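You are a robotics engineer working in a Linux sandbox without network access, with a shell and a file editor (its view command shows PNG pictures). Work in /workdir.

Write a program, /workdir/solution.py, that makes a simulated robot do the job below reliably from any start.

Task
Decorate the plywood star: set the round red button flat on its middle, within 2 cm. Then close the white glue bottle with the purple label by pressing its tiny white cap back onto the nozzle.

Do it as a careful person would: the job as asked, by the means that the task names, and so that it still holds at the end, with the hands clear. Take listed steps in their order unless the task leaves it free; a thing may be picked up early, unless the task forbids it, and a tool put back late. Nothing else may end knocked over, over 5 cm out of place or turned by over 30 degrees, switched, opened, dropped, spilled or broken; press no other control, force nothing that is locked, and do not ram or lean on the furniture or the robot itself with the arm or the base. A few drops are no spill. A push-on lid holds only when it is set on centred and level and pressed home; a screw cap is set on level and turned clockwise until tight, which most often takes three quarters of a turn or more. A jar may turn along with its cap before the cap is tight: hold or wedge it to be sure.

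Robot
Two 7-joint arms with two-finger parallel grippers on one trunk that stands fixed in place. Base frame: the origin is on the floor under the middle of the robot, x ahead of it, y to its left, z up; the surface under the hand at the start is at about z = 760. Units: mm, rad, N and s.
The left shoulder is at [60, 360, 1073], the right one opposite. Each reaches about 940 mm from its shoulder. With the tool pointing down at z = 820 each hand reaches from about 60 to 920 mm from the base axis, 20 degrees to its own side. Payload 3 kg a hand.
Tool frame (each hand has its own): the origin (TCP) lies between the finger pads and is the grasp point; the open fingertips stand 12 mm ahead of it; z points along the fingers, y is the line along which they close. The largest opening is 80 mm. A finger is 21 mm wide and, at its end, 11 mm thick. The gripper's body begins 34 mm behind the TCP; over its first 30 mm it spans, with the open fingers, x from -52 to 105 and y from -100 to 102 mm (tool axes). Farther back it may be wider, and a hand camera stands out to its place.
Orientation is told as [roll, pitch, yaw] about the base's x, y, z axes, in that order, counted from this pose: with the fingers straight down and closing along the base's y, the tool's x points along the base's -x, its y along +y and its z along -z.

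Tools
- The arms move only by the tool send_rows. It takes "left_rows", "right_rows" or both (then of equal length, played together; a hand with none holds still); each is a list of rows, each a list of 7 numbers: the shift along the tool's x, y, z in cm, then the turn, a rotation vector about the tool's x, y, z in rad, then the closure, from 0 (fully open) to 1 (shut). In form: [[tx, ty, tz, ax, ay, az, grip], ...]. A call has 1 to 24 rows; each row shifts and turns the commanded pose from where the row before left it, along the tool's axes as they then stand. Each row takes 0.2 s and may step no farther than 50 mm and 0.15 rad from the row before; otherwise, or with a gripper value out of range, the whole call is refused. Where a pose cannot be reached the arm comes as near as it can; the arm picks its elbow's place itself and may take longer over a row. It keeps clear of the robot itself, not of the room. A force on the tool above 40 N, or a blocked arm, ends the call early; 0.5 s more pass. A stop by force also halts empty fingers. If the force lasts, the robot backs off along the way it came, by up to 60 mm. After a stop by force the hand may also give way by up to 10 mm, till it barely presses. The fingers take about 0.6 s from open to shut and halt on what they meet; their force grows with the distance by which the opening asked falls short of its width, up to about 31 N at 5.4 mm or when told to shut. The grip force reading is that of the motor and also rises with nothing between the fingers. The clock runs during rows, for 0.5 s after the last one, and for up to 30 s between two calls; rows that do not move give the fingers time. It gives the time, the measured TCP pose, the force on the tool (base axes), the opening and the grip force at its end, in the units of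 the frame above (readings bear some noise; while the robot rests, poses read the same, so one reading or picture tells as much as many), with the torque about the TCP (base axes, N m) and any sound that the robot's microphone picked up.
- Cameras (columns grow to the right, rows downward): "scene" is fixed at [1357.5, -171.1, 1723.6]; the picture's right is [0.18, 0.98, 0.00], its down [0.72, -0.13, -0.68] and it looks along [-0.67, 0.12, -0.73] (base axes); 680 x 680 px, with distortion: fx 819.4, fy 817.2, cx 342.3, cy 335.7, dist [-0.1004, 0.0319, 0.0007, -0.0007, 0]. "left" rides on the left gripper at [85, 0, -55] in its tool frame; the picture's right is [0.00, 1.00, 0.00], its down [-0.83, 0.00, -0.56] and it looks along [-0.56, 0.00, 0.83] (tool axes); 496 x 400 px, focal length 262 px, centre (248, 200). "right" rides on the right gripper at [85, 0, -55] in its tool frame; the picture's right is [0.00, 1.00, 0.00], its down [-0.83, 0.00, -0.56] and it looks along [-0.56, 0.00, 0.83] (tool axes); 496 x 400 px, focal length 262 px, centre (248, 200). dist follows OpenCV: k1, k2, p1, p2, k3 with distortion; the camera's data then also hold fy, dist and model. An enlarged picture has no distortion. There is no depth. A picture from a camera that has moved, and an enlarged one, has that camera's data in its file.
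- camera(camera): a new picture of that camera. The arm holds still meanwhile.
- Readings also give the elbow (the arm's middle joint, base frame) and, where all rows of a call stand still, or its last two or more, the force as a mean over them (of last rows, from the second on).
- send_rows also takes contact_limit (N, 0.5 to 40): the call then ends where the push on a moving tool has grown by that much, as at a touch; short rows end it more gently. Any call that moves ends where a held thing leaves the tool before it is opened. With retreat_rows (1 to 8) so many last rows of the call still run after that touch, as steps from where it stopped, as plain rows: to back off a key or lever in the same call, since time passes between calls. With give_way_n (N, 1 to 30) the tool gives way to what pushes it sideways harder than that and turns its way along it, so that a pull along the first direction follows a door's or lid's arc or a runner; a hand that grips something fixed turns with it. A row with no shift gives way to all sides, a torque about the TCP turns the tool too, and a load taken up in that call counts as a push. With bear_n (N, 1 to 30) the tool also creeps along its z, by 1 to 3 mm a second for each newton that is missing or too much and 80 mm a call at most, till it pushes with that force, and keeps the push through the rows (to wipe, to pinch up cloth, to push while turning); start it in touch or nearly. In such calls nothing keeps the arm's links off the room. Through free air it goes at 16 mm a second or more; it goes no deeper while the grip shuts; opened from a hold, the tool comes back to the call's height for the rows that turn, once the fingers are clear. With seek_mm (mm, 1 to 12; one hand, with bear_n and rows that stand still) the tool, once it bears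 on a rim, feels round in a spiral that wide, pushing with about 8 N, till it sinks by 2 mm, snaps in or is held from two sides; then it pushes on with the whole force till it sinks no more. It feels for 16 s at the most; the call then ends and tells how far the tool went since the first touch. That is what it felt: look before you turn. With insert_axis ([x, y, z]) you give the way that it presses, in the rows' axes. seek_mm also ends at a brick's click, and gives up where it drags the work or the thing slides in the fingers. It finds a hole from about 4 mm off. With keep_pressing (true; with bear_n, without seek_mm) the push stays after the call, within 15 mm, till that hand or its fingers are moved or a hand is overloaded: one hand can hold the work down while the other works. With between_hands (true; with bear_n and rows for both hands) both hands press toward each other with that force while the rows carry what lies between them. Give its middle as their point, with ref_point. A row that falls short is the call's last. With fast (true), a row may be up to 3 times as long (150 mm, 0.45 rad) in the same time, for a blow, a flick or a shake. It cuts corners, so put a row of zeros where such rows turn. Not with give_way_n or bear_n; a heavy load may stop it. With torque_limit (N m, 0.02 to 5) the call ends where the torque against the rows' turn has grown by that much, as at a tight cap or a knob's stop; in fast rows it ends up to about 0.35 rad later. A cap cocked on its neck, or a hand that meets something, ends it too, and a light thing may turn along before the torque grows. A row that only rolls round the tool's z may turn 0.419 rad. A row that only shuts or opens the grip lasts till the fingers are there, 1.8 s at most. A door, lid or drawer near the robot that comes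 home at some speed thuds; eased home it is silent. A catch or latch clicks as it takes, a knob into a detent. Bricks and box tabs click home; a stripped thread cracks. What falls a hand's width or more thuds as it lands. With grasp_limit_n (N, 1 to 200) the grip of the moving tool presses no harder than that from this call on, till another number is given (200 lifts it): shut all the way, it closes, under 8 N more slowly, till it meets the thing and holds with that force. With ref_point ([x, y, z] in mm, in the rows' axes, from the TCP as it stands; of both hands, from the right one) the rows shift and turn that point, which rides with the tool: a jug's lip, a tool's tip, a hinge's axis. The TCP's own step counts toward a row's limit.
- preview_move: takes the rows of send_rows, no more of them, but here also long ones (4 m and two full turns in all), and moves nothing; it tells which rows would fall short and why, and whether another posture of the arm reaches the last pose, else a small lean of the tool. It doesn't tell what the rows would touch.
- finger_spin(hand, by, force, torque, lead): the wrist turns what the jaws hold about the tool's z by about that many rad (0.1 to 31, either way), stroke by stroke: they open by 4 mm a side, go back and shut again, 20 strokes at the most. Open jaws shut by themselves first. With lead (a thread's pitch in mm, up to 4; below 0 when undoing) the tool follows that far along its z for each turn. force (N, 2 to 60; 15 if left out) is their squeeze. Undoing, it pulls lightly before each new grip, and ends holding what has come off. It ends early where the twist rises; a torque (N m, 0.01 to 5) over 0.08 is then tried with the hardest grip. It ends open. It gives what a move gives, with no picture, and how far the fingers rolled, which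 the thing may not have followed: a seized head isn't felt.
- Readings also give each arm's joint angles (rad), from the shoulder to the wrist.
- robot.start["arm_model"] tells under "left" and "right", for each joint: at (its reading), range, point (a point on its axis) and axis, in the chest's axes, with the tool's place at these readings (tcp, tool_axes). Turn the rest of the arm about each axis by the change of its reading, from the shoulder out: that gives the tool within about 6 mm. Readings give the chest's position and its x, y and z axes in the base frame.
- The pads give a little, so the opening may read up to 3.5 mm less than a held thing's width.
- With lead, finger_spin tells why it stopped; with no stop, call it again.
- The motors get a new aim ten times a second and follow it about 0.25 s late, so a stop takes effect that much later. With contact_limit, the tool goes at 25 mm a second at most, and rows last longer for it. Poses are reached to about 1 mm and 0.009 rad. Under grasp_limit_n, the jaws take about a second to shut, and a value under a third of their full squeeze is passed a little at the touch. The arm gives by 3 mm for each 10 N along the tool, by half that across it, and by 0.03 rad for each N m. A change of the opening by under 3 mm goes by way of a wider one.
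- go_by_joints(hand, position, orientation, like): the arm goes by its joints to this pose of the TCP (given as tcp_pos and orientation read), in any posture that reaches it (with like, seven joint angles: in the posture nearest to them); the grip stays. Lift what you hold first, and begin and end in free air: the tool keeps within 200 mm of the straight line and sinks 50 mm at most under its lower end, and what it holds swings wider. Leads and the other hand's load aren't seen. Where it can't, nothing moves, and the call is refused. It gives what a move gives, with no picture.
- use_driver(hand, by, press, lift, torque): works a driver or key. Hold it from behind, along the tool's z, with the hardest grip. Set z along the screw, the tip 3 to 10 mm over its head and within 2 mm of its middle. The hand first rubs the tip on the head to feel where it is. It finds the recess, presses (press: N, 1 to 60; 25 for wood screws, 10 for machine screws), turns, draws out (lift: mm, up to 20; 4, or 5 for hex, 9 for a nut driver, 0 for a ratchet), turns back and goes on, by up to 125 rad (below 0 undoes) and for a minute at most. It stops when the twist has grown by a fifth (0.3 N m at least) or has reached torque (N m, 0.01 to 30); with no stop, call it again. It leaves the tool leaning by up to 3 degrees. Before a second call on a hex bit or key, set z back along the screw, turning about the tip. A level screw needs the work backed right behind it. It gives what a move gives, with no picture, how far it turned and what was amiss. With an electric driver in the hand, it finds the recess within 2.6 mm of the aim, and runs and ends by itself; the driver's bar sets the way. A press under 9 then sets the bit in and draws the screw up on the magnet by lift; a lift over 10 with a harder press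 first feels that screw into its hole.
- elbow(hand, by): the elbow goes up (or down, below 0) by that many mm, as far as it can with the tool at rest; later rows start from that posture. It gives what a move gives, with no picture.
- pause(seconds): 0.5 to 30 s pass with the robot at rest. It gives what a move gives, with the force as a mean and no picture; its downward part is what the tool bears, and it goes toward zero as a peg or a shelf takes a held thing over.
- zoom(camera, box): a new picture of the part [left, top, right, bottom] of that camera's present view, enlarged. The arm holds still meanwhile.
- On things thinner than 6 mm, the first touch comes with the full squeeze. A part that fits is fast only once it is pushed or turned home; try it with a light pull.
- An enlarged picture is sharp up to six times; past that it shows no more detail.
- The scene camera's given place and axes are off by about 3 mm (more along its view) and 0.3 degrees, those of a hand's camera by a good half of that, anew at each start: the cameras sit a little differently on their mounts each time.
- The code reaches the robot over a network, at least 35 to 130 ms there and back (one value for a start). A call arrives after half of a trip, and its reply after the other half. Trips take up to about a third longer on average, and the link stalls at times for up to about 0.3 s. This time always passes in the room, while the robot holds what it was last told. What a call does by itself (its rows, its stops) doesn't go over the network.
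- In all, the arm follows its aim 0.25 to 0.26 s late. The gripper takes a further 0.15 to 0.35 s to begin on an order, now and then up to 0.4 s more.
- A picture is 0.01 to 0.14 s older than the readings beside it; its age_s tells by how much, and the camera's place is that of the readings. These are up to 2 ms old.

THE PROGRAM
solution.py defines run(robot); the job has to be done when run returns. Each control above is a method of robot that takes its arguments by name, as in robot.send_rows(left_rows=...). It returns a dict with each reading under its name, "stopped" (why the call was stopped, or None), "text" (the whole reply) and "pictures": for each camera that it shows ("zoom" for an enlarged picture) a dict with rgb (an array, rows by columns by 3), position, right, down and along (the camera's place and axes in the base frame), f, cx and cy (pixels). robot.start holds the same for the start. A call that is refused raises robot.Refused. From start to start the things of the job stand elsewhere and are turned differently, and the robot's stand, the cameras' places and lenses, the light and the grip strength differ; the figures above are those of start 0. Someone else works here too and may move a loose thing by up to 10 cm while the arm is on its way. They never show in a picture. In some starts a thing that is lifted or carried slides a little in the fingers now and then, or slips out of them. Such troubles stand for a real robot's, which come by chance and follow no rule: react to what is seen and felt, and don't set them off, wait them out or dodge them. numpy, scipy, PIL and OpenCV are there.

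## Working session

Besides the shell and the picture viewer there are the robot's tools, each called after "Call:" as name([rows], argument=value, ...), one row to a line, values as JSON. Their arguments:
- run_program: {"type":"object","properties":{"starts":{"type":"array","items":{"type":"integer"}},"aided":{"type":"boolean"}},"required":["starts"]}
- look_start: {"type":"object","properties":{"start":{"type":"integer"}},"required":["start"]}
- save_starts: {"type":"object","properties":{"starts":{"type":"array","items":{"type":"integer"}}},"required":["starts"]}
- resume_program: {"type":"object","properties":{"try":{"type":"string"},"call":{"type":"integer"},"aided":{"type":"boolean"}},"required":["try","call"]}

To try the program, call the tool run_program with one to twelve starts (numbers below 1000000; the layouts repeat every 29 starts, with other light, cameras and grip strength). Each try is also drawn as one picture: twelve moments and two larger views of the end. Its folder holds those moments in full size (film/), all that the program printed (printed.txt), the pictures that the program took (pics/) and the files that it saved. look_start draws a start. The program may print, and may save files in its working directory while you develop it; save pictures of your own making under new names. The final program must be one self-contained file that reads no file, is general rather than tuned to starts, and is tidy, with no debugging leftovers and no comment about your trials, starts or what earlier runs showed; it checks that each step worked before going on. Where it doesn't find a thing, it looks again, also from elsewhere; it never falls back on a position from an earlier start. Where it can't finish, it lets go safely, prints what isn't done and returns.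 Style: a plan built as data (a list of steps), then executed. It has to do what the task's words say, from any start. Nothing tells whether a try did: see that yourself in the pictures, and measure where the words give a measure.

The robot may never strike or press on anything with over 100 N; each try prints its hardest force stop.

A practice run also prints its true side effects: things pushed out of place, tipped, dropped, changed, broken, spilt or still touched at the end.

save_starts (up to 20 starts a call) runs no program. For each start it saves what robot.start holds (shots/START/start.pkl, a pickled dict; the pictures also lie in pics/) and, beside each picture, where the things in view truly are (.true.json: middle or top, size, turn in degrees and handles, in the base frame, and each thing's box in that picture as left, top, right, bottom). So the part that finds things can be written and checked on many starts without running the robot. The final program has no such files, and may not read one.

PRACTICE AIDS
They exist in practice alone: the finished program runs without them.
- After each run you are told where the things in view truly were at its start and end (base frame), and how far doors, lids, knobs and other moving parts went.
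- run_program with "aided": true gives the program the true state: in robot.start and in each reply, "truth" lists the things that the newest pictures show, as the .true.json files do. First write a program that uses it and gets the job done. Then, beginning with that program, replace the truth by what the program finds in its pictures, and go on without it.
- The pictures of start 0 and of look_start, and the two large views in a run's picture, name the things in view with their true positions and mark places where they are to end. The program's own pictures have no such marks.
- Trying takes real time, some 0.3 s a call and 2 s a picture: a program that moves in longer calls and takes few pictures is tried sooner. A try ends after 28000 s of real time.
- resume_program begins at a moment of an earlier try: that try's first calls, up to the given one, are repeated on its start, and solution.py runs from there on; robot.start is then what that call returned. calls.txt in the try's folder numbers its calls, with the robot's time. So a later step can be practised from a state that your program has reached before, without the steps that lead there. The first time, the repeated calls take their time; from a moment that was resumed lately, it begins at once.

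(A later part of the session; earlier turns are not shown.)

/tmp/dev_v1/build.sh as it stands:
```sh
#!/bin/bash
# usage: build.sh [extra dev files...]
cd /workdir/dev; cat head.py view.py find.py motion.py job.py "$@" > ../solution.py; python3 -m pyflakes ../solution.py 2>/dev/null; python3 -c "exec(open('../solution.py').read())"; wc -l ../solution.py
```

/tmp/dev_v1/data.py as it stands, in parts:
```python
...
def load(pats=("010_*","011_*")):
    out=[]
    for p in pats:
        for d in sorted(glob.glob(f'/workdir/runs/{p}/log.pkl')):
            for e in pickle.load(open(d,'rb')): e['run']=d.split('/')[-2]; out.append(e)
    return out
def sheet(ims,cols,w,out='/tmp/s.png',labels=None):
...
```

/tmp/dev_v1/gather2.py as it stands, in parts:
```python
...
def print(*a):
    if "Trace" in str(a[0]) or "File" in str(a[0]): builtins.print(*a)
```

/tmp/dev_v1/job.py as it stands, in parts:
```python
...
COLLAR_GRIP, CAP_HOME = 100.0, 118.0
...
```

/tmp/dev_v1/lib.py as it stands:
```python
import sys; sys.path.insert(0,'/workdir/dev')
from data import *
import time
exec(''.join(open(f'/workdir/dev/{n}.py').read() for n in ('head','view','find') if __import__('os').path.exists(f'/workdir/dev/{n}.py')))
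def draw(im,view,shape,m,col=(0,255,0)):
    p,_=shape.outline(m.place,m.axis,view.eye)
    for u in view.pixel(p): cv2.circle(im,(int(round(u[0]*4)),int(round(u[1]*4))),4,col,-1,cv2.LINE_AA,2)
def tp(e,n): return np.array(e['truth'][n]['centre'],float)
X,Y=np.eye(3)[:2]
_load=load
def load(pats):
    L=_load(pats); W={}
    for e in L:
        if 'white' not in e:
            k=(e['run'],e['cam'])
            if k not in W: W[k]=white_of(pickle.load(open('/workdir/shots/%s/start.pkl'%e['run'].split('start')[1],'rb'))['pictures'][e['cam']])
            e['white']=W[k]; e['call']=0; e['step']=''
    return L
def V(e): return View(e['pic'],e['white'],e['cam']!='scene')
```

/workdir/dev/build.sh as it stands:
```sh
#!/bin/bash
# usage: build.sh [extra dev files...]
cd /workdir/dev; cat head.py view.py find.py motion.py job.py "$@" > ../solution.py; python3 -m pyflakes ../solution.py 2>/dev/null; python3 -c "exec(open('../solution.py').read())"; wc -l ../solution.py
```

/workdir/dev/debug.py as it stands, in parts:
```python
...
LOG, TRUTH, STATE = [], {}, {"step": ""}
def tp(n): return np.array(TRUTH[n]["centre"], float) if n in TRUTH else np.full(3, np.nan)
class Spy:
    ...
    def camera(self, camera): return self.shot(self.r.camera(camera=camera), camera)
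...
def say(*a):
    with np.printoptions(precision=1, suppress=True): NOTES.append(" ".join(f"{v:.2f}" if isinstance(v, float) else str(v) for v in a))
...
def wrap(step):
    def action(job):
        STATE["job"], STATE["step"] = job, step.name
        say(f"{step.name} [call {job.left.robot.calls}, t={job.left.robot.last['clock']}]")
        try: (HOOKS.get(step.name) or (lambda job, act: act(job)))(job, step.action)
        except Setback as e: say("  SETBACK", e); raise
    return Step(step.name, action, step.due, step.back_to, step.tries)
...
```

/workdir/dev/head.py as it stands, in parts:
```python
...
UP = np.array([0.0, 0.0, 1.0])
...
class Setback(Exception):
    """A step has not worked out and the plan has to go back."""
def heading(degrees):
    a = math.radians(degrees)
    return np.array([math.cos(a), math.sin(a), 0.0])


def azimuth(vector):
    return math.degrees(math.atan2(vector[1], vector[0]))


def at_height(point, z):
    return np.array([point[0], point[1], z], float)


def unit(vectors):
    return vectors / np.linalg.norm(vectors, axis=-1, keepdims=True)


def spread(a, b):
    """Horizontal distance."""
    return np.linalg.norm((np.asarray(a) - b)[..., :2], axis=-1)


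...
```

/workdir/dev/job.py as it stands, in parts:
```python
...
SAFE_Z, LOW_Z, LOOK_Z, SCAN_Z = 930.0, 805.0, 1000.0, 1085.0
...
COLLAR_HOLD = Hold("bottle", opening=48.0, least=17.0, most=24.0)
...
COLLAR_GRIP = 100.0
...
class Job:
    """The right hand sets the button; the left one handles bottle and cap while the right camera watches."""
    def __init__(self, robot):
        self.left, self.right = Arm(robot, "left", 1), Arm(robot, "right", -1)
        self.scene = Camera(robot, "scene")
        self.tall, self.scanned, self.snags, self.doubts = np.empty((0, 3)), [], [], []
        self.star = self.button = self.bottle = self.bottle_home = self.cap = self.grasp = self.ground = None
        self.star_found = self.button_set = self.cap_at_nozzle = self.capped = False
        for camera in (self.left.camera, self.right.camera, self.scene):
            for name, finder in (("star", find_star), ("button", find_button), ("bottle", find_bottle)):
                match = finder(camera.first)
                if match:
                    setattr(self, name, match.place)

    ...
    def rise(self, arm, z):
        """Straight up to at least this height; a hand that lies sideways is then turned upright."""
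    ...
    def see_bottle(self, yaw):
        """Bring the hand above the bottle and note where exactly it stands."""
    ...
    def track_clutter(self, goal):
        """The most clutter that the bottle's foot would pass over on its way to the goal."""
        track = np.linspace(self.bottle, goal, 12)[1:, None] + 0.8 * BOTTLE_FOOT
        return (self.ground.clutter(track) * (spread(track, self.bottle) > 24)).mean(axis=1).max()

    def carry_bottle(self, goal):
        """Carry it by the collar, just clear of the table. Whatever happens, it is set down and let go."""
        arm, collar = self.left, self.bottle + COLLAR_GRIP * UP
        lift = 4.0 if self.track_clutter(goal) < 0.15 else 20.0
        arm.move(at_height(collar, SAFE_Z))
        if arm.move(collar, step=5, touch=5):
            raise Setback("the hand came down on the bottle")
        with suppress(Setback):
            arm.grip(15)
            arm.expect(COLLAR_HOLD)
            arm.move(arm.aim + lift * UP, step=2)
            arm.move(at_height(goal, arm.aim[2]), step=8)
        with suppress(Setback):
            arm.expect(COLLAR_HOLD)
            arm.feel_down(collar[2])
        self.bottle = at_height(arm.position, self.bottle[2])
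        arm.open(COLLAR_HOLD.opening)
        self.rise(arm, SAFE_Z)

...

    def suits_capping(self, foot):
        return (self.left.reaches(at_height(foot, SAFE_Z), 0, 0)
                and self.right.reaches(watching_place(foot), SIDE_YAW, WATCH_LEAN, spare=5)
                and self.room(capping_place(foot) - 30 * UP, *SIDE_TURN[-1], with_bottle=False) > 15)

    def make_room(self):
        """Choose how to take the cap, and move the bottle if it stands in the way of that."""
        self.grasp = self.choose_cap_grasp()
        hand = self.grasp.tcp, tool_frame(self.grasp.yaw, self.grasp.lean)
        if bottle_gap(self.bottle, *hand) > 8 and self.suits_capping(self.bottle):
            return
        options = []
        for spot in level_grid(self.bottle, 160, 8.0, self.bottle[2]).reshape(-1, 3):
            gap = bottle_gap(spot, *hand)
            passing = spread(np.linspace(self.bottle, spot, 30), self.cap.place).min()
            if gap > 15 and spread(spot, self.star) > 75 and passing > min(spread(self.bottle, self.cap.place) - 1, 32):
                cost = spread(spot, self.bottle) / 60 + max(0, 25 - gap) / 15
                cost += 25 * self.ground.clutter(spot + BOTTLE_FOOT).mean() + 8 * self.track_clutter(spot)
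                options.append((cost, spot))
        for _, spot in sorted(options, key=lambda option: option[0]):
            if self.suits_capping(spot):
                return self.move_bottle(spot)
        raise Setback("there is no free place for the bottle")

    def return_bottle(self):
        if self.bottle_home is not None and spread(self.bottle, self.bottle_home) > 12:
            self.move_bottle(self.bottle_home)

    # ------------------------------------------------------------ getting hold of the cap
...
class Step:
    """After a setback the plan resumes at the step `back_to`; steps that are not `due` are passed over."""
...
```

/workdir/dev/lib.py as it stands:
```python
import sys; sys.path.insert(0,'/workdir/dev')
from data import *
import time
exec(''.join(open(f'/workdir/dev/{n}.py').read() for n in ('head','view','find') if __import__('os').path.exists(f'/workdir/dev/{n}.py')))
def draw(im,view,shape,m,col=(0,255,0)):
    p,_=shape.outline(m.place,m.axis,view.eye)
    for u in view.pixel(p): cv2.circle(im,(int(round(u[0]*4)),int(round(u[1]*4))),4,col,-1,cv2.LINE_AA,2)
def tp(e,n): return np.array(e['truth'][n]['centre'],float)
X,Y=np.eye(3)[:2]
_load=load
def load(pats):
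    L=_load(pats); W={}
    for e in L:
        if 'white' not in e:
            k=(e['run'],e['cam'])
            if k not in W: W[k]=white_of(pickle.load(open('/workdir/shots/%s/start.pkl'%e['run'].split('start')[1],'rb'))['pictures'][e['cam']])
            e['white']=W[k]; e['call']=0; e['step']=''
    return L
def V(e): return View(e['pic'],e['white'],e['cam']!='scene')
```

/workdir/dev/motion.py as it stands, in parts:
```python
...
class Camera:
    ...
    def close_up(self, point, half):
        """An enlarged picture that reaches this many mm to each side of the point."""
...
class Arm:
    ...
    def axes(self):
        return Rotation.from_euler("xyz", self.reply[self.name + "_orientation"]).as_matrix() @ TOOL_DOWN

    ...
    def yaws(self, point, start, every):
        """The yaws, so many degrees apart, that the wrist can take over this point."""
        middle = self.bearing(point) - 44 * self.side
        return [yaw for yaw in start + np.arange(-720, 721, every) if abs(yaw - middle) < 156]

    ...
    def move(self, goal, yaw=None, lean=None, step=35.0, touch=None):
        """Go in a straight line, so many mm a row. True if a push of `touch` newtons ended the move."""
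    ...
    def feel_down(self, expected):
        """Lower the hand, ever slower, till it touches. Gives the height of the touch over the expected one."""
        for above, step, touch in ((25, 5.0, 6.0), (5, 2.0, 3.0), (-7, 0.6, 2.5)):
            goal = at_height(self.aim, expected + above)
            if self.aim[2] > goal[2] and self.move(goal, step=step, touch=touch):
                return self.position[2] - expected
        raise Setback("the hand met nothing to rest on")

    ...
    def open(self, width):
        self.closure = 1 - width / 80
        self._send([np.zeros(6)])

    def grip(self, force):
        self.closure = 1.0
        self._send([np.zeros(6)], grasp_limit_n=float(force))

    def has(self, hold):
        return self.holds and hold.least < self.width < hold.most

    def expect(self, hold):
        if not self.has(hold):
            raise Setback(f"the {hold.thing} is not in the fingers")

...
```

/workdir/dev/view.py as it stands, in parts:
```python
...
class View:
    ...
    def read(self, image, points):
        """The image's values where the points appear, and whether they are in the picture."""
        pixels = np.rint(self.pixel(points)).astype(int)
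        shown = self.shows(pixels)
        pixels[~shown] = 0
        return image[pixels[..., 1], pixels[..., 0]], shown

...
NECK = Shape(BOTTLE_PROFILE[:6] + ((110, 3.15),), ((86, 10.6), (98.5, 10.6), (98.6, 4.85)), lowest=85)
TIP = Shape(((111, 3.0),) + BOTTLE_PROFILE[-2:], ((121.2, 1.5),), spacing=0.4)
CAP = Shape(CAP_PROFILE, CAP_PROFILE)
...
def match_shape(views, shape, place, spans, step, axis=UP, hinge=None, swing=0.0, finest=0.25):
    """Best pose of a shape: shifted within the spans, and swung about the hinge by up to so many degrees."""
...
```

```bash
cd /workdir; for s in 16 4; do grep -v -e "    grip " -e feel_down -e see_bottle runs/016_start$s/notes.txt | cut -c1-150; done
```

```text
find the bottle [call 0, t=0.0]
exp [call 3, t=5.2]
  carry 0 across -83.21
      lift t=17.2 rel [ 1.   0.1 37.9] tilt 0 w 20.40 gf 13.00 [0.1, -0.3, -0.6] [-0.01, 0.01, 0.0]
      move t=18.6 rel [ 1.2 -0.1 38.3] tilt 0 w 20.40 gf 13.60 [-0.6, -0.5, -1.2] [-0.02, 0.0, 0.0]
      move t=20.1 rel [ 1.9 -0.1 38.3] tilt 0 w 20.40 gf 13.10 [0.1, 0.6, -1.4] [0.02, 0.01, -0.01]
      move t=21.6 rel [ 1.3  0.  37.6] tilt 0 w 20.40 gf 13.70 [0.6, 0.8, -1.0] [-0.01, -0.01, -0.03]
      down t=24.0 rel [ 1.5 -0.3 38.2] tilt 0 w 20.40 gf 13.10 [-0.9, 0.3, 0.0] [-0.02, -0.02, -0.02]
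      open t=26.7 rel [  1.1  -0.1 107.2] tilt 0 w 48.60 gf 0.00 [0.9, -0.6, -0.2] [-0.03, 0.02, -0.01]
  carry 1 across -83.20
      lift t=35.6 rel [ 0.9  0.2 37.5] tilt 0 w 20.50 gf 13.30 [-0.8, 0.5, -0.6] [0.03, 0.03, -0.02]
      move t=37.1 rel [ 1.1 -0.5 38.4] tilt 0 w 20.50 gf 12.90 [0.1, 0.2, -1.4] [-0.01, -0.01, -0.04]
      move t=38.6 rel [ 1.2 -0.4 37.6] tilt 0 w 20.50 gf 13.00 [-1.0, -0.1, 0.1] [0.01, 0.02, 0.01]
      move t=40.1 rel [ 0.7 -0.5 37.3] tilt 0 w 20.50 gf 12.90 [-0.2, -1.4, -1.1] [0.01, -0.01, 0.0]
      down t=42.7 rel [ 0.9  0.3 38. ] tilt 0 w 20.50 gf 13.40 [0.4, -0.8, -0.5] [0.0, 0.01, 0.0]
      open t=45.4 rel [ -0.4  -0.8 106.9] tilt 0 w 48.70 gf 0.00 [0.0, 0.7, 0.6] [0.03, 0.0, 0.04]
  carry 2 across -82.84
      lift t=54.2 rel [ 1.7 -0.1 38.7] tilt 0 w 20.50 gf 12.50 [0.3, -0.8, -0.2] [-0.02, -0.03, 0.02]
      move t=55.7 rel [ 2.1 -0.  38.2] tilt 0 w 20.50 gf 13.00 [-0.1, -0.3, -0.1] [0.0, 0.03, 0.04]
      move t=57.2 rel [ 1.5 -0.2 37.8] tilt 0 w 20.50 gf 12.60 [0.4, 0.1, -0.8] [0.01, 0.05, -0.01]
      move t=58.7 rel [ 2.4  0.  38.8] tilt 0 w 20.50 gf 13.20 [-0.1, 0.3, -1.0] [0.02, 0.02, 0.0]
      down t=61.1 rel [ 1.9 -0.4 38.6] tilt 0 w 20.50 gf 13.10 [0.1, 1.0, 0.3] [0.01, 0.01, 0.0]
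      open t=63.8 rel [  1.4  -0.7 105.5] tilt 0 w 48.20 gf 0.10 [0.4, -0.6, 0.4] [-0.01, 0.02, -0.01]
  carry 3 across -82.91
      lift t=72.8 rel [ 1.8 -0.6 39.4] tilt 0 w 20.10 gf 12.90 [-0.4, 0.6, -1.0] [-0.01, 0.01, 0.0]
      move t=74.3 rel [ 3.   0.  43.1] tilt 0 w 21.10 gf 0.10 [-0.1, 0.2, 0.6] [0.02, 0.03, -0.05]
      move t=75.7 rel [ 2.7 -0.5 42.9] tilt 0 w 19.90 gf 12.00 [-1.1, 1.0, -1.3] [0.02, 0.01, -0.01]
      move t=77.2 rel [ 2.8 -0.6 43. ] tilt 1 w 20.00 gf 11.80 [-1.0, -0.2, 0.8] [0.04, 0.03, 0.0]
      down t=78.8 rel [ 2.9  0.2 43. ] tilt 0 w 20.00 gf 12.40 [-0.8, 0.8, 1.0] [0.04, -0.01, -0.02]
      open t=81.4 rel [  2.8  -0.3 108.3] tilt 0 w 48.40 gf 0.10 [0.4, 0.8, 0.1] [0.02, -0.01, -0.01]
  carry 4 across -83.38
      lift t=90.6 rel [ 1.9 -0.1 38.4] tilt 1 w 20.40 gf 13.10 [0.4, -0.2, -0.7] [0.0, 0.0, 0.01]
      move t=92.0 rel [ 2.5  3.  42. ] tilt 5 w 20.50 gf 13.60 [1.5, 0.4, 1.6] [-0.03, -0.12, 0.02]
      move t=93.5 rel [ 3.   3.3 42.1] tilt 5 w 20.50 gf 13.70 [0.0, 0.8, 0.9] [0.0, -0.04, -0.02]
      move t=95.0 rel [ 2.8  2.5 41.9] tilt 5 w 20.50 gf 13.70 [0.4, -0.2, 3.2] [-0.02, -0.05, 0.01]
      down t=96.8 rel [ 2.8  2.3 41.7] tilt 4 w 20.60 gf 13.30 [0.3, 0.2, 0.1] [0.0, 0.0, -0.02]
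      open t=99.5 rel [  3.6   6.8 106.8] tilt 0 w 48.30 gf 0.10 [-0.3, -0.1, 0.3] [0.04, 0.01, 0.02]
  carry 5 along 6.49
      lift t=111.1 rel [ 1.9  0.6 38.7] tilt 0 w 20.50 gf 12.70 [-0.6, 0.7, -0.8] [0.0, -0.02, -0.02]
      move t=112.6 rel [ 1.6  0.9 38.3] tilt 0 w 20.50 gf 13.30 [0.1, -0.3, -1.0] [0.01, -0.01, -0.02]
      move t=114.1 rel [ 1.7  0.2 38.7] tilt 0 w 20.50 gf 13.20 [0.2, -0.3, -1.0] [-0.01, -0.03, 0.02]
      move t=115.6 rel [ 1.8 -0.2 38.3] tilt 0 w 20.50 gf 12.40 [-0.2, 0.3, -0.3] [0.0, -0.03, -0.01]
      down t=118.2 rel [ 2.3  0.4 38.5] tilt 0 w 20.50 gf 13.40 [0.3, -0.2, -0.4] [-0.01, -0.02, 0.01]
      open t=120.9 rel [  3.8  -0.  105.6] tilt 0 w 48.30 gf 0.00 [0.9, 0.5, -0.3] [0.01, 0.01, 0.0]
  carry 6 along 6.52
      lift t=129.7 rel [ 0.3  0.2 39. ] tilt 0 w 20.00 gf 11.80 [0.3, -0.6, -0.7] [0.03, 0.03, -0.03]
      move t=131.2 rel [-7.9 -0.4 43.7] tilt 6 w 20.00 gf 12.50 [-0.2, -0.1, 3.0] [0.03, -0.03, -0.01]
      move t=132.6 rel [-17.7   0.4  42. ] tilt 20 w 20.00 gf 11.80 [0.3, 0.4, 0.6] [-0.02, -0.1, -0.01]
      move t=134.1 rel [-18.    0.4  42.1] tilt 20 w 19.90 gf 12.20 [1.6, -0.5, -0.5] [-0.01, 0.04, 0.01]
      down t=135.4 rel [-17.9   0.3  41.8] tilt 20 w 19.90 gf 12.30 [-0.5, 0.6, 0.6] [-0.01, -0.02, 0.0]
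      righted t=139.1 rel [-17.9   0.3  42.2] tilt 20 w 19.90 gf 12.40 [-0.6, -0.6, -0.1] [-0.01, 0.03, 0.02]
      open t=141.7 rel [ 38.9  -7.9 152.7] tilt 90 w 48.40 gf 0.10 [-0.1, 0.8, -0.1] [0.04, 0.02, -0.02]
  SETBACK the bottle is nowhere to be seen
find the bottle [call 0, t=0.0]
exp [call 3, t=5.8]
  carry 0 across -83.21
      lift t=17.8 rel [ 1.6 -0.3 36.7] tilt 0 w 21.10 gf 13.00 [0.2, -0.2, -1.1] [0.01, 0.01, 0.0]
      move t=19.2 rel [ 2.2 -0.2 37. ] tilt 1 w 21.10 gf 12.20 [0.1, -0.2, -0.3] [-0.01, -0.01, -0.01]
      move t=20.6 rel [ 2.1  0.3 36.5] tilt 1 w 21.10 gf 12.70 [-0.5, 0.3, -0.9] [0.0, 0.04, -0.03]
      move t=22.1 rel [ 2.4 -0.7 36.4] tilt 1 w 21.10 gf 12.10 [0.3, 0.6, 0.2] [-0.03, 0.02, -0.01]
      down t=24.8 rel [ 2.5  0.  36.3] tilt 1 w 21.10 gf 12.30 [0.0, 0.5, 1.0] [-0.01, -0.01, 0.06]
      open t=27.3 rel [  2.2  -0.7 107.3] tilt 0 w 48.10 gf 0.10 [0.0, -0.6, -1.2] [0.0, 0.04, -0.01]
  carry 1 across -83.15
      lift t=35.9 rel [ 1.4 -0.3 36.3] tilt 0 w 21.20 gf 13.20 [0.2, 0.3, -0.8] [-0.01, -0.01, -0.01]
      move t=37.9 rel [ 2.  -4.3 41.4] tilt 6 w 21.20 gf 12.20 [0.4, 1.0, 0.0] [0.0, 0.0, 0.0]
      move t=39.3 rel [ 1.8 -4.  41.2] tilt 7 w 21.20 gf 13.00 [-0.7, 0.0, 1.4] [-0.03, 0.04, 0.0]
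      move t=40.8 rel [ 1.  -3.5 41.4] tilt 7 w 21.20 gf 12.40 [-0.8, -0.1, 0.1] [0.03, -0.02, -0.01]
      down t=42.2 rel [ 1.3 -4.3 41.7] tilt 7 w 21.20 gf 12.30 [-1.1, 0.3, 0.4] [0.0, -0.02, 0.01]
      open t=44.8 rel [  0.6 -10.7 104.7] tilt 0 w 47.90 gf 0.10 [0.4, 0.8, -0.7] [-0.02, 0.01, 0.03]
  carry 2 across -82.21
      lift t=53.2 rel [ 0.6 -0.8 39.9] tilt 1 w 20.20 gf 13.10 [0.6, -0.2, -1.2] [-0.02, 0.0, 0.02]
      move t=54.6 rel [ 0.6 -0.8 39.1] tilt 1 w 20.20 gf 13.40 [0.3, -0.3, -0.2] [0.0, -0.01, -0.01]
      move t=56.1 rel [ 0.4 -0.3 39.5] tilt 1 w 20.20 gf 13.40 [-0.1, -0.1, -0.8] [0.01, 0.01, -0.04]
      move t=57.5 rel [ 0.4 -0.4 38.4] tilt 1 w 20.20 gf 12.80 [-0.3, 0.2, -0.5] [-0.01, 0.0, 0.01]
      down t=59.7 rel [ 0.9 -0.8 39.3] tilt 1 w 20.20 gf 13.60 [-0.1, -0.1, -0.2] [0.01, 0.0, -0.01]
      open t=62.3 rel [  0.7  -0.1 107. ] tilt 0 w 48.00 gf 0.20 [-0.2, -0.4, -0.8] [-0.02, 0.03, -0.01]
  carry 3 across -82.83
      lift t=72.1 rel [-0.2 -0.5 37.4] tilt 0 w 20.60 gf 12.90 [-0.7, 0.0, -0.2] [0.02, 0.0, 0.02]
      move t=74.1 rel [ 1.4 -2.7 40.9] tilt 4 w 20.60 gf 12.40 [-0.5, -0.3, 0.0] [0.0, 0.0, -0.01]
      move t=75.5 rel [ 1.  -2.6 40.6] tilt 4 w 20.60 gf 12.40 [0.1, -0.3, 0.2] [-0.02, -0.04, -0.01]
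      move t=77.0 rel [ 1.4 -2.8 41.1] tilt 4 w 20.60 gf 12.60 [1.0, -0.2, 0.3] [0.0, 0.01, 0.05]
      down t=78.2 rel [ 1.5 -2.7 40.9] tilt 4 w 20.60 gf 12.60 [-0.4, 0.5, 0.4] [0.01, 0.01, 0.01]
      open t=80.8 rel [ -0.3  -8.4 108.8] tilt 0 w 47.50 gf 0.10 [0.3, -0.2, -0.8] [-0.01, -0.01, -0.02]
  carry 4 across -83.11
      lift t=89.2 rel [ 1.9  0.2 38.6] tilt 0 w 20.50 gf 13.60 [0.3, 0.1, -0.4] [-0.02, 0.0, 0.0]
      move t=90.7 rel [ 1.9 -0.  39. ] tilt 0 w 20.50 gf 12.90 [-0.2, -1.0, -0.9] [0.02, 0.01, 0.01]
      move t=92.1 rel [ 1.4  0.4 38.2] tilt 0 w 20.50 gf 13.60 [0.3, 0.4, -0.9] [0.01, 0.0, 0.01]
      move t=93.5 rel [ 1.2  0.1 38.4] tilt 0 w 20.50 gf 13.60 [0.9, -0.4, -1.3] [-0.03, 0.02, 0.02]
      down t=95.9 rel [ 1.6  0.5 38.7] tilt 0 w 20.50 gf 13.40 [0.4, -0.5, 0.2] [-0.05, 0.0, -0.01]
      open t=98.5 rel [  0.2   0.5 105.3] tilt 0 w 48.10 gf 0.10 [0.3, -0.4, -0.3] [0.01, 0.01, 0.01]
  carry 5 along -173.07
      lift t=109.4 rel [ 2.9 -0.4 40.8] tilt 1 w 20.10 gf 12.40 [0.6, -0.7, -0.2] [0.0, -0.03, -0.03]
      move t=110.9 rel [ 3.3 -0.4 41.8] tilt 1 w 20.10 gf 12.50 [0.2, -0.5, -0.2] [0.01, 0.01, 0.01]
      move t=112.3 rel [ 2.4 -0.2 41.2] tilt 1 w 20.10 gf 12.30 [0.2, 1.0, -0.4] [-0.02, 0.0, 0.01]
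      move t=113.8 rel [ 2.5 -0.4 41.5] tilt 1 w 20.10 gf 12.60 [0.6, -0.6, 0.3] [0.0, -0.02, -0.03]
      down t=116.0 rel [ 2.3  0.2 41.4] tilt 0 w 20.10 gf 12.20 [0.9, 0.2, -0.7] [-0.04, -0.01, 0.0]
      open t=118.6 rel [  2.4   1.2 106.3] tilt 0 w 48.30 gf 0.10 [-0.2, 0.4, 0.2] [-0.01, -0.03, 0.04]
  carry 6 along -174.44
      lift t=128.1 rel [ 1.5 -0.9 38. ] tilt 1 w 20.50 gf 12.70 [-0.4, -0.4, 0.4] [-0.01, -0.04, 0.0]
      move t=129.5 rel [ 4.9 -0.1 44.6] tilt 0 w 20.10 gf 12.50 [1.8, 0.0, 1.3] [0.0, -0.05, -0.01]
      move t=131.0 rel [15.  -0.1 43. ] tilt 16 w 20.10 gf 11.40 [0.5, -1.6, 3.1] [-0.06, -0.04, -0.02]
      move t=132.4 rel [17.8  0.3 41.4] tilt 21 w 20.20 gf 12.10 [1.1, -0.3, -0.8] [0.0, 0.0, -0.01]
      down t=133.8 rel [18.2  0.  41.4] tilt 21 w 20.20 gf 11.90 [-0.3, -1.1, 1.2] [-0.02, 0.04, 0.02]
      righted t=137.6 rel [17.8  0.3 41.6] tilt 21 w 20.20 gf 11.60 [0.9, 0.2, -1.2] [0.02, 0.05, -0.01]
      drift [ 2.2 -2.6  1.8]
      open t=140.4 rel [-38.2   0.9 152.7] tilt 90 w 48.20 gf 0.00 [1.2, -0.9, 1.0] [-0.01, 0.01, 0.03]
      drift [-2.5 -1.2  3.6]
  SETBACK the bottle is nowhere to be seen
```

```bash
cd /workdir/dev; cat > bottle_exp.py <<'E'

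# ======== what happens to the carried bottle
def held(job, tag):
    arm = job.left
    arm.camera.close_up(arm.position - 50 * UP, 75)
    t = TRUTH["glue bottle"]
    say("     ", tag, "rel", arm.axes.T @ (tp("glue bottle") - arm.position), "tilt", t["tilt"], "w", arm.width, "gf", arm.reply["left_grip_force"], arm.reply["left_ft_force"])
    return t["tilt"]
def experiment(job):
    arm, home = job.left, job.bottle.copy()
    arm.open(48)
    way = azimuth([-84, -10]) + 90
    job.see_bottle(min(arm.yaws(home, way, 180), key=lambda yaw: abs(yaw - arm.yaw)))
    for i in range(26):
        goal = home + ([-84, -10, 0] if i % 2 == 0 else [0, 0, 0])
        lift = 4 if i < 14 else 15
        say("  carry", i, lift)
        collar = at_height(tp("glue bottle"), 762) + COLLAR_GRIP * UP
        arm.move(collar, step=5, touch=5)
        try:
            arm.grip(25)
            arm.move(arm.aim + lift * UP, step=2)
            arm.move(at_height(goal, arm.aim[2]), step=6)
            held(job, "moved")
            if arm.has(COLLAR_HOLD): arm.feel_down(collar[2])
        except Setback as e: say("   SETBACK", e); held(job, "after")
        arm.open(48); arm.move(arm.aim + 4 * UP); arm.move(arm.aim)
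        if held(job, "open") > 30: break
PLAN = [wrap(Step("find the bottle", Job.find_the_bottle, tries=1)), wrap(Step("exp", experiment, tries=1))]
GIVING_UP = []
E
./build.sh debug.py bottle_exp.py
```

```text
1452 ../solution.py
```

Call:
run_program(starts=[16,4], aided=true)

```text
start 16: the program ran to its end; ended at 382 s after 276 calls; force stops 0; side effects: none; picture: runs/017_start16/film.png
truly, at the start (base frame, mm): button middle [647.0, -221.0, 762.0], turned 144.0 degrees; plywood star middle [757.0, -83.0, 763.0], turned -32.0 degrees; glue bottle middle [719.0, 79.0, 823.0], turned 60.0 degrees; elf left thigh middle [595.0, 301.0, 763.0], turned to -0.0 degrees (shut 0.0, open -40.0); elf right thigh middle [616.0, 229.0, 763.0], turned to 0.0 degrees (shut 0.0, open 40.0); elf left lower leg middle [530.0, 299.0, 763.0], turned to -0.0 degrees (shut 0.0, open -45.0); elf right lower leg middle [561.0, 204.0, 763.0], turned to 0.0 degrees (shut 0.0, open 45.0); cutting mat middle [550.0, 200.0, 761.0], turned -90.0 degrees; elf left forearm middle [654.0, 386.0, 763.0], turned to -0.0 degrees (shut 0.0, open -80.0); elf left upper arm middle [704.0, 359.0, 763.0], turned to 0.0 degrees (shut 0.0, open -60.0); elf right forearm middle [698.0, 192.0, 763.0], turned to 0.0 degrees (shut 0.0, open 80.0); elf right upper arm middle [731.0, 237.0, 763.0], turned to 0.0 degrees (shut 0.0, open 60.0); paper elf middle [752.0, 308.0, 764.0], turned -90.0 degrees; stud pot middle [522.0, -184.0, 769.0], turned -90.0 degrees; stud pot lid middle [572.0, -239.0, 764.0], turned -90.0 degrees; gift tag middle [570.0, -335.0, 761.0], turned -84.0 degrees
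truly, at the end (base frame, mm): button middle [647.0, -221.0, 762.0], turned 144.0 degrees; plywood star middle [757.0, -83.0, 763.0], turned -32.0 degrees; glue bottle middle [718.0, 80.0, 823.0], turned 52.0 degrees; glue cap middle [742.0, 86.0, 766.0], turned -70.0 degrees; elf right forearm middle [698.0, 192.0, 763.0], turned to 0.0 degrees (shut 0.0, open 80.0); elf right upper arm middle [731.0, 237.0, 763.0], turned to 0.0 degrees (shut 0.0, open 60.0); pick-up tool middle [558.0, 39.0, 768.0], turned -19.0 degrees; white card middle [555.0, 55.0, 762.0]; dial middle [905.0, 70.0, 808.0], turned to 0.0 degrees (shut 0.0, open 355.0); kitchen timer middle [905.0, 70.0, 777.0], turned -90.0 degrees; elf right thigh middle [616.0, 229.0, 763.0], turned to 0.0 degrees (shut 0.0, open 40.0); pick-up tool cap middle [542.0, -12.0, 768.0], turned -19.0 degrees; cutting mat middle [550.0, 200.0, 761.0], turned -90.0 degrees; pen pot middle [895.0, -60.0, 809.0], turned -90.0 degrees; tweezers middle [558.0, -64.0, 767.0], turned -35.0 degrees; tweezers leaf middle [558.0, -73.0, 767.0], turned to -0.0 degrees (shut 0.0, open 5.0)
truly, parts that move: elf left thigh turns from 0 (shut) to -40 (open) degrees: -0 at the start, -0 to -0 on the way, -0 at the end; elf right thigh turns from 0 (shut) to 40 (open) degrees: 0 at the start, 0 to 0 on the way, 0 at the end; elf left lower leg turns from 0 (shut) to -45 (open) degrees: -0 at the start, -0 to -0 on the way, -0 at the end; elf right lower leg turns from 0 (shut) to 45 (open) degrees: 0 at the start, 0 to 0 on the way, 0 at the end; elf left forearm turns from 0 (shut) to -80 (open) degrees: -0 at the start, -0 to -0 on the way, -0 at the end; elf left upper arm turns from 0 (shut) to -60 (open) degrees: 0 at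 the start, 0 to 0 on the way, 0 at the end; elf right forearm turns from 0 (shut) to 80 (open) degrees: 0 at the start, 0 to 0 on the way, 0 at the end; elf right upper arm turns from 0 (shut) to 60 (open) degrees: 0 at the start, 0 to 0 on the way, 0 at the end
Not done: the button is not set on the star.
Not done: the glue bottle is not closed.

start 4: the program ran to its end; ended at 332 s after 268 calls; force stops 0; side effects: none; picture: runs/017_start4/film.png
truly, at the start (base frame, mm): button middle [653.0, -143.0, 762.0], turned -36.0 degrees; plywood star middle [679.0, -33.0, 763.0], turned 90.0 degrees; glue bottle middle [719.0, 129.0, 823.0], turned 60.0 degrees; elf right lower leg middle [561.0, 254.0, 763.0], turned to 0.0 degrees (shut 0.0, open 45.0); cutting mat middle [550.0, 250.0, 761.0], turned -90.0 degrees; elf right thigh middle [616.0, 279.0, 763.0], turned to 0.0 degrees (shut 0.0, open 40.0); elf left thigh middle [595.0, 351.0, 763.0], turned to -0.0 degrees (shut 0.0, open -40.0); elf left lower leg middle [530.0, 349.0, 763.0], turned to -0.0 degrees (shut 0.0, open -45.0); elf right forearm middle [698.0, 242.0, 763.0], turned to 0.0 degrees (shut 0.0, open 80.0); white card middle [559.0, 106.0, 762.0]; pick-up tool middle [562.0, 91.0, 768.0], turned -20.0 degrees; stud pot lid middle [572.0, -189.0, 764.0], turned -90.0 degrees; elf right upper arm middle [731.0, 287.0, 763.0], turned to 0.0 degrees (shut 0.0, open 60.0); postal scale tare button middle [751.0, -255.0, 779.0], slid to -0.0 (shut 0.0, open 2.0); gift tag middle [675.0, -285.0, 761.0], turned -94.0 degrees; gift tag middle [570.0, -285.0, 761.0], turned -84.0 degrees
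truly, at the end (base frame, mm): button middle [653.0, -143.0, 762.0], turned -36.0 degrees; plywood star middle [679.0, -33.0, 763.0], turned 90.0 degrees; glue bottle middle [717.0, 129.0, 823.0], turned 52.0 degrees; glue cap middle [742.0, 136.0, 766.0], turned -70.0 degrees; elf right forearm middle [698.0, 242.0, 763.0], turned to 0.0 degrees (shut 0.0, open 80.0); pick-up tool middle [561.0, 90.0, 768.0], turned -20.0 degrees; elf right upper arm middle [731.0, 287.0, 763.0], turned to 0.0 degrees (shut 0.0, open 60.0); white card middle [557.0, 106.0, 762.0]; dial middle [905.0, 120.0, 808.0], turned to 0.0 degrees (shut 0.0, open 355.0); kitchen timer middle [905.0, 120.0, 777.0], turned -90.0 degrees; elf right thigh middle [616.0, 279.0, 763.0], turned to 0.0 degrees (shut 0.0, open 40.0); pick-up tool cap middle [543.0, 39.0, 768.0], turned -20.0 degrees; elf right lower leg middle [561.0, 254.0, 763.0], turned to 0.0 degrees (shut 0.0, open 45.0); cutting mat middle [550.0, 250.0, 761.0], turned -90.0 degrees; pen pot middle [895.0, -10.0, 809.0], turned -90.0 degrees; tweezers middle [558.0, -14.0, 767.0], turned -35.0 degrees
truly, parts that move: elf right lower leg turns from 0 (shut) to 45 (open) degrees: 0 at the start, 0 to 0 on the way, 0 at the end; elf right thigh turns from 0 (shut) to 40 (open) degrees: 0 at the start, 0 to 0 on the way, 0 at the end; elf left thigh turns from 0 (shut) to -40 (open) degrees: -0 at the start, -0 to -0 on the way, -0 at the end; elf left lower leg turns from 0 (shut) to -45 (open) degrees: -0 at the start, -0 to -0 on the way, -0 at the end; elf right forearm turns from 0 (shut) to 80 (open) degrees: 0 at the start, 0 to 0 on the way, 0 at the end; elf right upper arm turns from 0 (shut) to 60 (open) degrees: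 0 at the start, 0 to 0 on the way, 0 at the end; postal scale tare button slides from 0 (shut) to 2 (open) mm: -0 at the start, -0 to -0 on the way, -0 at the end; embossing folder turns from 0 (shut) to 100 (open) degrees: -0 at the start, -0 to -0 on the way, -0 at the end
Not done: the button is not set on the star.
Not done: the glue bottle is not closed.
```

```bash
cd /workdir; for s in 16 4; do grep -v -e "    grip " -e feel_down -e see_bottle runs/017_start$s/notes.txt | sed -e 's/ gf.*//' | tr -d '\n' | sed -e 's/  carry/\ncarry/g' -e 's/  */ /g' | cut -c1-220; done
```

```text
find the bottle [call 0, t=0.0]exp [call 3, t=5.9]
carry 0 4 moved rel [ 0.4 -0.5 39.1] tilt 0 w 20.00 open rel [-0.2 0.6 42.4] tilt 0 w 48.10
carry 1 4 moved rel [-0.1 -0.3 38.9] tilt 0 w 20.10 open rel [ 0.1 -0.4 43.2] tilt 0 w 48.00
carry 2 4 moved rel [-0.1 1.1 43.6] tilt 1 w 20.10 open rel [-0.2 2.1 48.3] tilt 0 w 48.00
carry 3 4 moved rel [-0.3 -2.7 43.5] tilt 4 w 20.20 open rel [-0.8 -6.7 48.3] tilt 0 w 48.40
carry 4 4 moved rel [-0.2 1. 42.2] tilt 2 w 20.20 open rel [-0.4 2.8 46.4] tilt 0 w 48.00
carry 5 4 moved rel [-0.5 -2.1 42.3] tilt 4 w 20.20 open rel [-0.6 -5.8 47.5] tilt 0 w 48.20
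carry 6 4 moved rel [-0.2 -0.1 38.4] tilt 0 w 20.00 open rel [ 0.7 1.1 42.8] tilt 0 w 47.90
carry 7 4 moved rel [-0.9 -0.5 42.9] tilt 1 w 19.90 open rel [-0.2 -1.9 46.7] tilt 0 w 48.10
carry 8 4 moved rel [-0.4 2.5 42.4] tilt 4 w 20.30 open rel [ 0.4 5.9 47. ] tilt 0 w 48.20
carry 9 4 moved rel [-0.6 0.1 39. ] tilt 0 w 19.80 open rel [-0.2 0.3 43.1] tilt 0 w 47.80
carry 10 4 moved rel [ 0.2 0.1 40.4] tilt 0 w 19.80 open rel [ 0.8 -0.3 44.4] tilt 0 w 47.90
carry 11 4 moved rel [ 1.3 -0.4 38.8] tilt 2 w 20.00 open rel [-0.1 -2.3 43. ] tilt 0 w 48.00
carry 12 4 moved rel [ 0.7 -0.2 42.9] tilt 0 w 19.90 open rel [ 1.3 -0.6 46. ] tilt 0 w 48.10
carry 13 4 moved rel [ 0.6 -0.1 38.7] tilt 0 w 19.70 open rel [ 0.9 -0. 43.2] tilt 0 w 47.90
carry 14 15 moved rel [ 0. -0.1 38.7] tilt 0 w 20.10 open rel [-0.5 -1.5 42.9] tilt 0 w 48.40
carry 15 15 moved rel [ 0.7 -0.3 43.8] tilt 0 w 20.00 open rel [ 0.1 -0.5 47.5] tilt 0 w 47.90
carry 16 15 moved rel [-0.7 -0.6 44.9] tilt 0 w 20.00 open rel [-0.3 -0.6 49. ] tilt 0 w 48.50
carry 17 15 moved rel [-0.8 -0.1 39.4] tilt 0 w 19.50 open rel [-0.3 -0.1 42.3] tilt 0 w 48.00
carry 18 15 moved rel [-1. 0.1 37.5] tilt 0 w 20.20 open rel [-0.3 -0. 41.1] tilt 0 w 48.40
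carry 19 15 moved rel [ 0.1 -0.3 38.1] tilt 0 w 20.50 open rel [ 0.2 0.2 42.1] tilt 0 w 48.50
carry 20 15 moved rel [-0.6 -0.7 39.3] tilt 0 w 20.00 open rel [-1.1 0.3 44.3] tilt 0 w 48.00
carry 21 15 moved rel [-0.6 0.1 38.6] tilt 0 w 19.90 open rel [-0.3 0.5 42.6] tilt 0 w 48.30
carry 22 15 moved rel [-0.4 -0.4 39.1] tilt 0 w 20.30 open rel [-0.4 -0.8 43.1] tilt 0 w 47.90
carry 23 15 moved rel [-0. 0.2 38.1] tilt 0 w 20.10 open rel [ 0.2 -0.8 42. ] tilt 0 w 48.30
carry 24 15 moved rel [-0.5 -0.1 38.1] tilt 0 w 19.90 open rel [-0.4 0.4 43.1] tilt 0 w 48.20
carry 25 15 moved rel [ 0.4 -0.3 39.4] tilt 0 w 19.80 open rel [ 1.1 0.1 43.2] tilt 0 w 47.80
find the bottle [call 0, t=0.0]exp [call 3, t=6.7]
carry 0 4 moved rel [-0.4 1.8 41.1] tilt 3 w 20.20 open rel [-0.9 4.7 45.3] tilt 0 w 48.10
carry 1 4 moved rel [-1. 0.6 37.7] tilt 0 w 20.40 open rel [-1.4 0. 42.3] tilt 0 w 48.30
carry 2 4 moved rel [-0.5 0.3 39.2] tilt 0 w 19.90 open rel [-0.4 0.4 42.6] tilt 0 w 47.80
carry 3 4 moved rel [-1.1 -2.5 43.5] tilt 4 w 20.00 open rel [ 0.1 -6. 48.2] tilt 0 w 48.00
carry 4 4 moved rel [ 0.3 2.2 40.3] tilt 3 w 20.20 open rel [ 1.7 4.6 45.4] tilt 0 w 48.40
carry 5 4 moved rel [-0.6 -2.3 44.1] tilt 5 w 20.10 open rel [-0.3 -7.5 48.9] tilt 0 w 48.10
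carry 6 4 moved rel [-0.5 -0.2 38.8] tilt 0 w 20.00 open rel [-0.6 0.8 43.9] tilt 0 w 48.00
carry 7 4 moved rel [ 1.1 -2. 42. ] tilt 4 w 20.30 open rel [ 2.1 -6.6 46. ] tilt 0 w 48.30
carry 8 4 moved rel [-0. -0.3 39.1] tilt 0 w 20.00 open rel [-0.1 0.2 43.3] tilt 0 w 47.90
carry 9 4 moved rel [ 1.1 -2.8 42.6] tilt 4 w 20.50 open rel [ 1.2 -7.1 47.6] tilt 0 w 48.30
carry 10 4 moved rel [-0.5 -0.7 38.8] tilt 1 w 20.40 open rel [-0.2 -1.9 43.3] tilt 0 w 48.40
carry 11 4 moved rel [ 0.3 -0.9 39.1] tilt 1 w 19.80 open rel [ 0.3 -1. 43.5] tilt 0 w 48.00
carry 12 4 moved rel [ 0.7 0.1 43. ] tilt 1 w 19.90 open rel [ 0.5 0.6 47. ] tilt 0 w 48.00
carry 13 4 moved rel [-0.2 -0.2 42.7] tilt 0 w 20.20 open rel [ 1. -1.2 47.1] tilt 0 w 48.00
carry 14 15 moved rel [ 0.1 -0.1 39.5] tilt 0 w 19.70 open rel [ 0.2 0.3 44.4] tilt 0 w 47.90
carry 15 15 moved rel [ 0.2 -0.4 38.4] tilt 1 w 19.80 open rel [ 0.9 0.1 42.7] tilt 0 w 48.10
carry 16 15 moved rel [ 1.1 -0.3 39.8] tilt 0 w 19.90 open rel [ 1.7 0.4 43.3] tilt 0 w 47.90
carry 17 15 moved rel [-0.4 -6.3 54. ] tilt 10 w 8.10 open rel [ 0. -14.6 57.2] tilt 0 w 48.00
carry 18 15 moved rel [ 0. 0.6 45.4] tilt 0 w 19.80 open rel [-0.4 0.1 48.5] tilt 0 w 48.30
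carry 19 15 moved rel [ 1. -5.9 53.5] tilt 8 w 8.30 open rel [ 1.9 -14.9 58.3] tilt 0 w 48.20
carry 20 15 moved rel [ 0.7 8.3 55.5] tilt 12 w 7.90 open rel [ 1. 15.5 57.9] tilt 0 w 48.10
carry 21 15 moved rel [-0.7 0.3 37.8] tilt 0 w 20.70 open rel [-0.1 -1. 40.6] tilt 0 w 48.30
carry 22 15 moved rel [ 0.4 0.1 38.1] tilt 1 w 20.30 open rel [ 1.4 2.5 41.6] tilt 0 w 48.20
carry 23 15 moved rel [ 1.4 -5. 54.6] tilt 7 w 7.90 open rel [ 2.1 -12.8 58.3] tilt 0 w 47.60
carry 24 15 moved rel [-0.9 0.6 46.8] tilt 1 w 20.00 open rel [-0.8 2.1 51.6] tilt 0 w 48.00
carry 25 15 moved rel [-0.2 -0. 43.4] tilt 0 w 20.10 open rel [ 0.1 -0.4 48. ] tilt 0 w 47.90
```

```bash
cd /workdir/dev; python3 - <<'E'
s=open('job.py').read()
a=s.index('    def carry_bottle(self, goal):'); b=s.index('    def suits_capping')
s=s[:a]+'''    def carry_bottle(self, goal, lift):
        """Carry it by the collar, just clear of the table. Whatever happens, it is set down and let go."""
        arm, collar = self.left, self.bottle + COLLAR_GRIP * UP
        arm.move(at_height(collar, SAFE_Z))
        if arm.move(collar, step=5, touch=5):
            raise Setback("the hand came down on the bottle")
        with suppress(Setback):
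            arm.grip(25)
            arm.expect(COLLAR_HOLD)
            arm.move(arm.aim + lift * UP, step=2)
            arm.move(at_height(goal, arm.aim[2]), step=6)
        with suppress(Setback):
            arm.expect(COLLAR_HOLD)
            arm.feel_down(collar[2])
        self.bottle = at_height(arm.position, self.bottle[2])
        arm.open(COLLAR_HOLD.opening)
        self.rise(arm, SAFE_Z)

    def move_bottle(self, goal, lift):
        """The fingers close along the way, so that they keep the bottle upright should its foot drag."""
        arm, yaw = self.left, self.left.yaw
        arm.open(COLLAR_HOLD.opening)
        for _ in range(8):
            if spread(self.bottle, goal) > 6:
                yaws = arm.yaws((self.bottle + goal) / 2, azimuth(goal - self.bottle) + 90, 180)
                yaw = min(yaws, key=lambda option: abs(option - arm.yaw))
            self.see_bottle(yaw)
            way = at_height(goal - self.bottle, 0)
            if np.linalg.norm(way) < 6:
                return
            if abs(way @ heading(yaw)) < 12:
                self.carry_bottle(goal, lift)
        raise Setback("the bottle did not get to its place")

'''+s[b:]
s=s.replace('''                return self.move_bottle(spot)
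''','''                lift = 4.0 if self.track_clutter(spot) < 0.15 else 12.0
                self.way_back.append((self.bottle, lift))
                return self.move_bottle(spot, lift)
''').replace("if gap > 15 and spread(spot, self.star)","if gap > 17 and spread(spot, self.star)")
s=s.replace('''        if self.bottle_home is not None and spread(self.bottle, self.bottle_home) > 12:
            self.move_bottle(self.bottle_home)
''','''        while self.way_back:
            self.move_bottle(*self.way_back[-1])
            self.way_back.pop()
''')
s=s.replace("self.tall, self.scanned, self.snags, self.doubts = np.empty((0, 3)), [], [], []","self.tall, self.scanned, self.snags, self.doubts, self.way_back = np.empty((0, 3)), [], [], [], []")
s=s.replace("self.star = self.button = self.bottle = self.bottle_home = self.cap","self.star = self.button = self.bottle = self.cap")
open('job.py','w').write(s)
E
cat > evalnozzle.py <<'E'
exec(open('/workdir/dev/lib.py').read())
L=[e for e in load(sys.argv[1:]) if e['tag'] in('cap_height','confirm_cap') and e['cam']=='right' and e['pic']['rgb'].shape[0]==e['pic']['rgb'].shape[1]]
ims=[];lab=[]
for e in L:
    v=V(e); foot=at_height(tp(e,'glue bottle'),762)+[2,-2,0]; c=tp(e,'glue cap')
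    across, along = unit(np.cross(v.axes[2], UP)), unit(at_height(v.axes[2], 0))
    neck = match_shape([v], NECK, foot, [8 * across, 8 * along], 0.6)
    cap = match_shape([v], CAP, neck.place + (CAP_HOME + 2) * UP, [1.5 * across, 5 * UP], 0.5)
    tip = match_shape([v], TIP, neck.place, [1.0 * across, 1.0 * UP], 0.5)
    print(e['run'],e['call'],'capped' if c[2]>850 else 'bare  ','neck %.2f cap %.2f tip %.2f h %.1f true %.0f'%(neck.score,cap.score,tip.score,cap.place[2]-neck.place[2]-CAP_HOME,c[2]-880))
    im=np.uint8(v.rgb.clip(0,255)).copy(); draw(im,v,NECK,neck); draw(im,v,CAP,cap,(255,0,0)); ims.append(im); lab.append('%.2f %.2f'%(cap.score,tip.score))
sheet(ims,5,300,labels=lab)
E
cat data.py; python3 evalnozzle.py "015_*" "012_*"
```

```text
import pickle, glob, numpy as np, cv2
def load(pats=("010_*","011_*")):
    out=[]
    for p in pats:
        for d in sorted(glob.glob(f'/workdir/runs/{p}/log.pkl')):
            for e in pickle.load(open(d,'rb')): e['run']=d.split('/')[-2]; out.append(e)
    return out
def sheet(ims,cols,w,out='/tmp/s.png',labels=None):
    h=max(int(i.shape[0]*w/i.shape[1]) for i in ims); rows=(len(ims)+cols-1)//cols
    W=np.zeros((rows*h,cols*w,3),np.uint8)
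    for k,i in enumerate(ims):
        if i.ndim==2: i=np.dstack([i]*3)
        i=cv2.resize(np.ascontiguousarray(i),(w,int(i.shape[0]*w/i.shape[1])),interpolation=cv2.INTER_AREA)
        if labels: cv2.putText(i,str(labels[k]),(2,12),0,0.42,(0,255,255),1)
        W[k//cols*h:k//cols*h+i.shape[0],k%cols*w:k%cols*w+w]=i
    cv2.imwrite(out,W[...,::-1])Traceback (most recent call last):
  File "/workdir/dev/evalnozzle.py", line 12, in <module>
    sheet(ims,5,300,labels=lab)
    ~~~~~^^^^^^^^^^^^^^^^^^^^^^
  File "/workdir/dev/data.py", line 9, in sheet
    h=max(int(i.shape[0]*w/i.shape[1]) for i in ims); rows=(len(ims)+cols-1)//cols
ValueError: max() iterable argument is empty
```

```bash
cd /workdir/dev; python3 - <<'E'
exec(open('/workdir/dev/lib.py').read())
for e in load(['015_start7']): print(e['call'],e['tag'],e['step'],e['cam'],e['pic']['rgb'].shape)
E
```

```text
3 sights find the star right (400, 496, 3)
6 scan find the star right (400, 496, 3)
8 scan find the star right (400, 496, 3)
10 scan find the star right (400, 496, 3)
12 sights find the button right (400, 496, 3)
15 scan find the button right (400, 496, 3)
17 scan find the button right (400, 496, 3)
19 scan find the button right (400, 496, 3)
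22 see_button pick up the button right (400, 496, 3)
25 see_button pick up the button right (400, 496, 3)
41 set_button set the button on the star right (400, 496, 3)
49 check_button set the button on the star right (400, 496, 3)
53 sights find the bottle left (400, 496, 3)
57 scan find the cap left (400, 496, 3)
59 scan find the cap left (400, 496, 3)
61 scan find the cap left (400, 496, 3)
63 overview find the cap left (400, 496, 3)
65 see_cap find the cap left (400, 496, 3)
68 see_bottle make room beside the cap left (400, 496, 3)
78 see_bottle make room beside the cap left (400, 496, 3)
82 watch_bottle make room beside the cap right (400, 496, 3)
83 cap_height make room beside the cap right (400, 496, 3)
89 hover_over_cap pick up the cap left (400, 496, 3)
110 watch_bottle bring the cap over the nozzle right (400, 496, 3)
113 measure_cap press the cap on right (400, 496, 3)
119 measure_cap press the cap on left (400, 496, 3)
120 measure_cap press the cap on right (400, 496, 3)
122 measure_cap press the cap on left (400, 496, 3)
123 measure_cap press the cap on right (400, 496, 3)
144 watch_bottle make sure that the cap is home right (400, 496, 3)
145 cap_height make sure that the cap is home right (400, 496, 3)
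151 see_bottle put the bottle back left (400, 496, 3)
162 see_bottle put the bottle back left (400, 496, 3)
164 check_button look the work over left (400, 496, 3)
```

```bash
cd /workdir/dev; sed -i "s/ and e\['pic'\]\['rgb'\].shape\[0\]==e\['pic'\]\['rgb'\].shape\[1\]//" evalnozzle.py; python3 evalnozzle.py "015_*" "012_*"
```

```text
015_start15 113 bare   neck 0.43 cap 0.17 tip 0.67 h 6.8 true -114
015_start15 164 capped neck 0.45 cap 0.68 tip 0.10 h -1.0 true 0
015_start16 110 bare   neck 0.32 cap 0.12 tip 0.71 h 6.0 true -114
015_start16 229 capped neck 0.34 cap 0.59 tip 0.18 h -2.0 true 0
015_start17 102 bare   neck 0.47 cap 0.20 tip 0.74 h 5.2 true -114
015_start17 151 capped neck 0.45 cap 0.74 tip 0.15 h -1.2 true 0
015_start7 83 bare   neck 0.33 cap 0.15 tip 0.51 h 7.5 true -114
015_start7 145 capped neck 0.37 cap 0.48 tip 0.21 h -2.0 true 0
012_start4 368 capped neck 0.46 cap 0.71 tip 0.13 h -1.0 true 0
012_start9 104 capped neck 0.39 cap 0.64 tip 0.11 h -1.5 true 0
```

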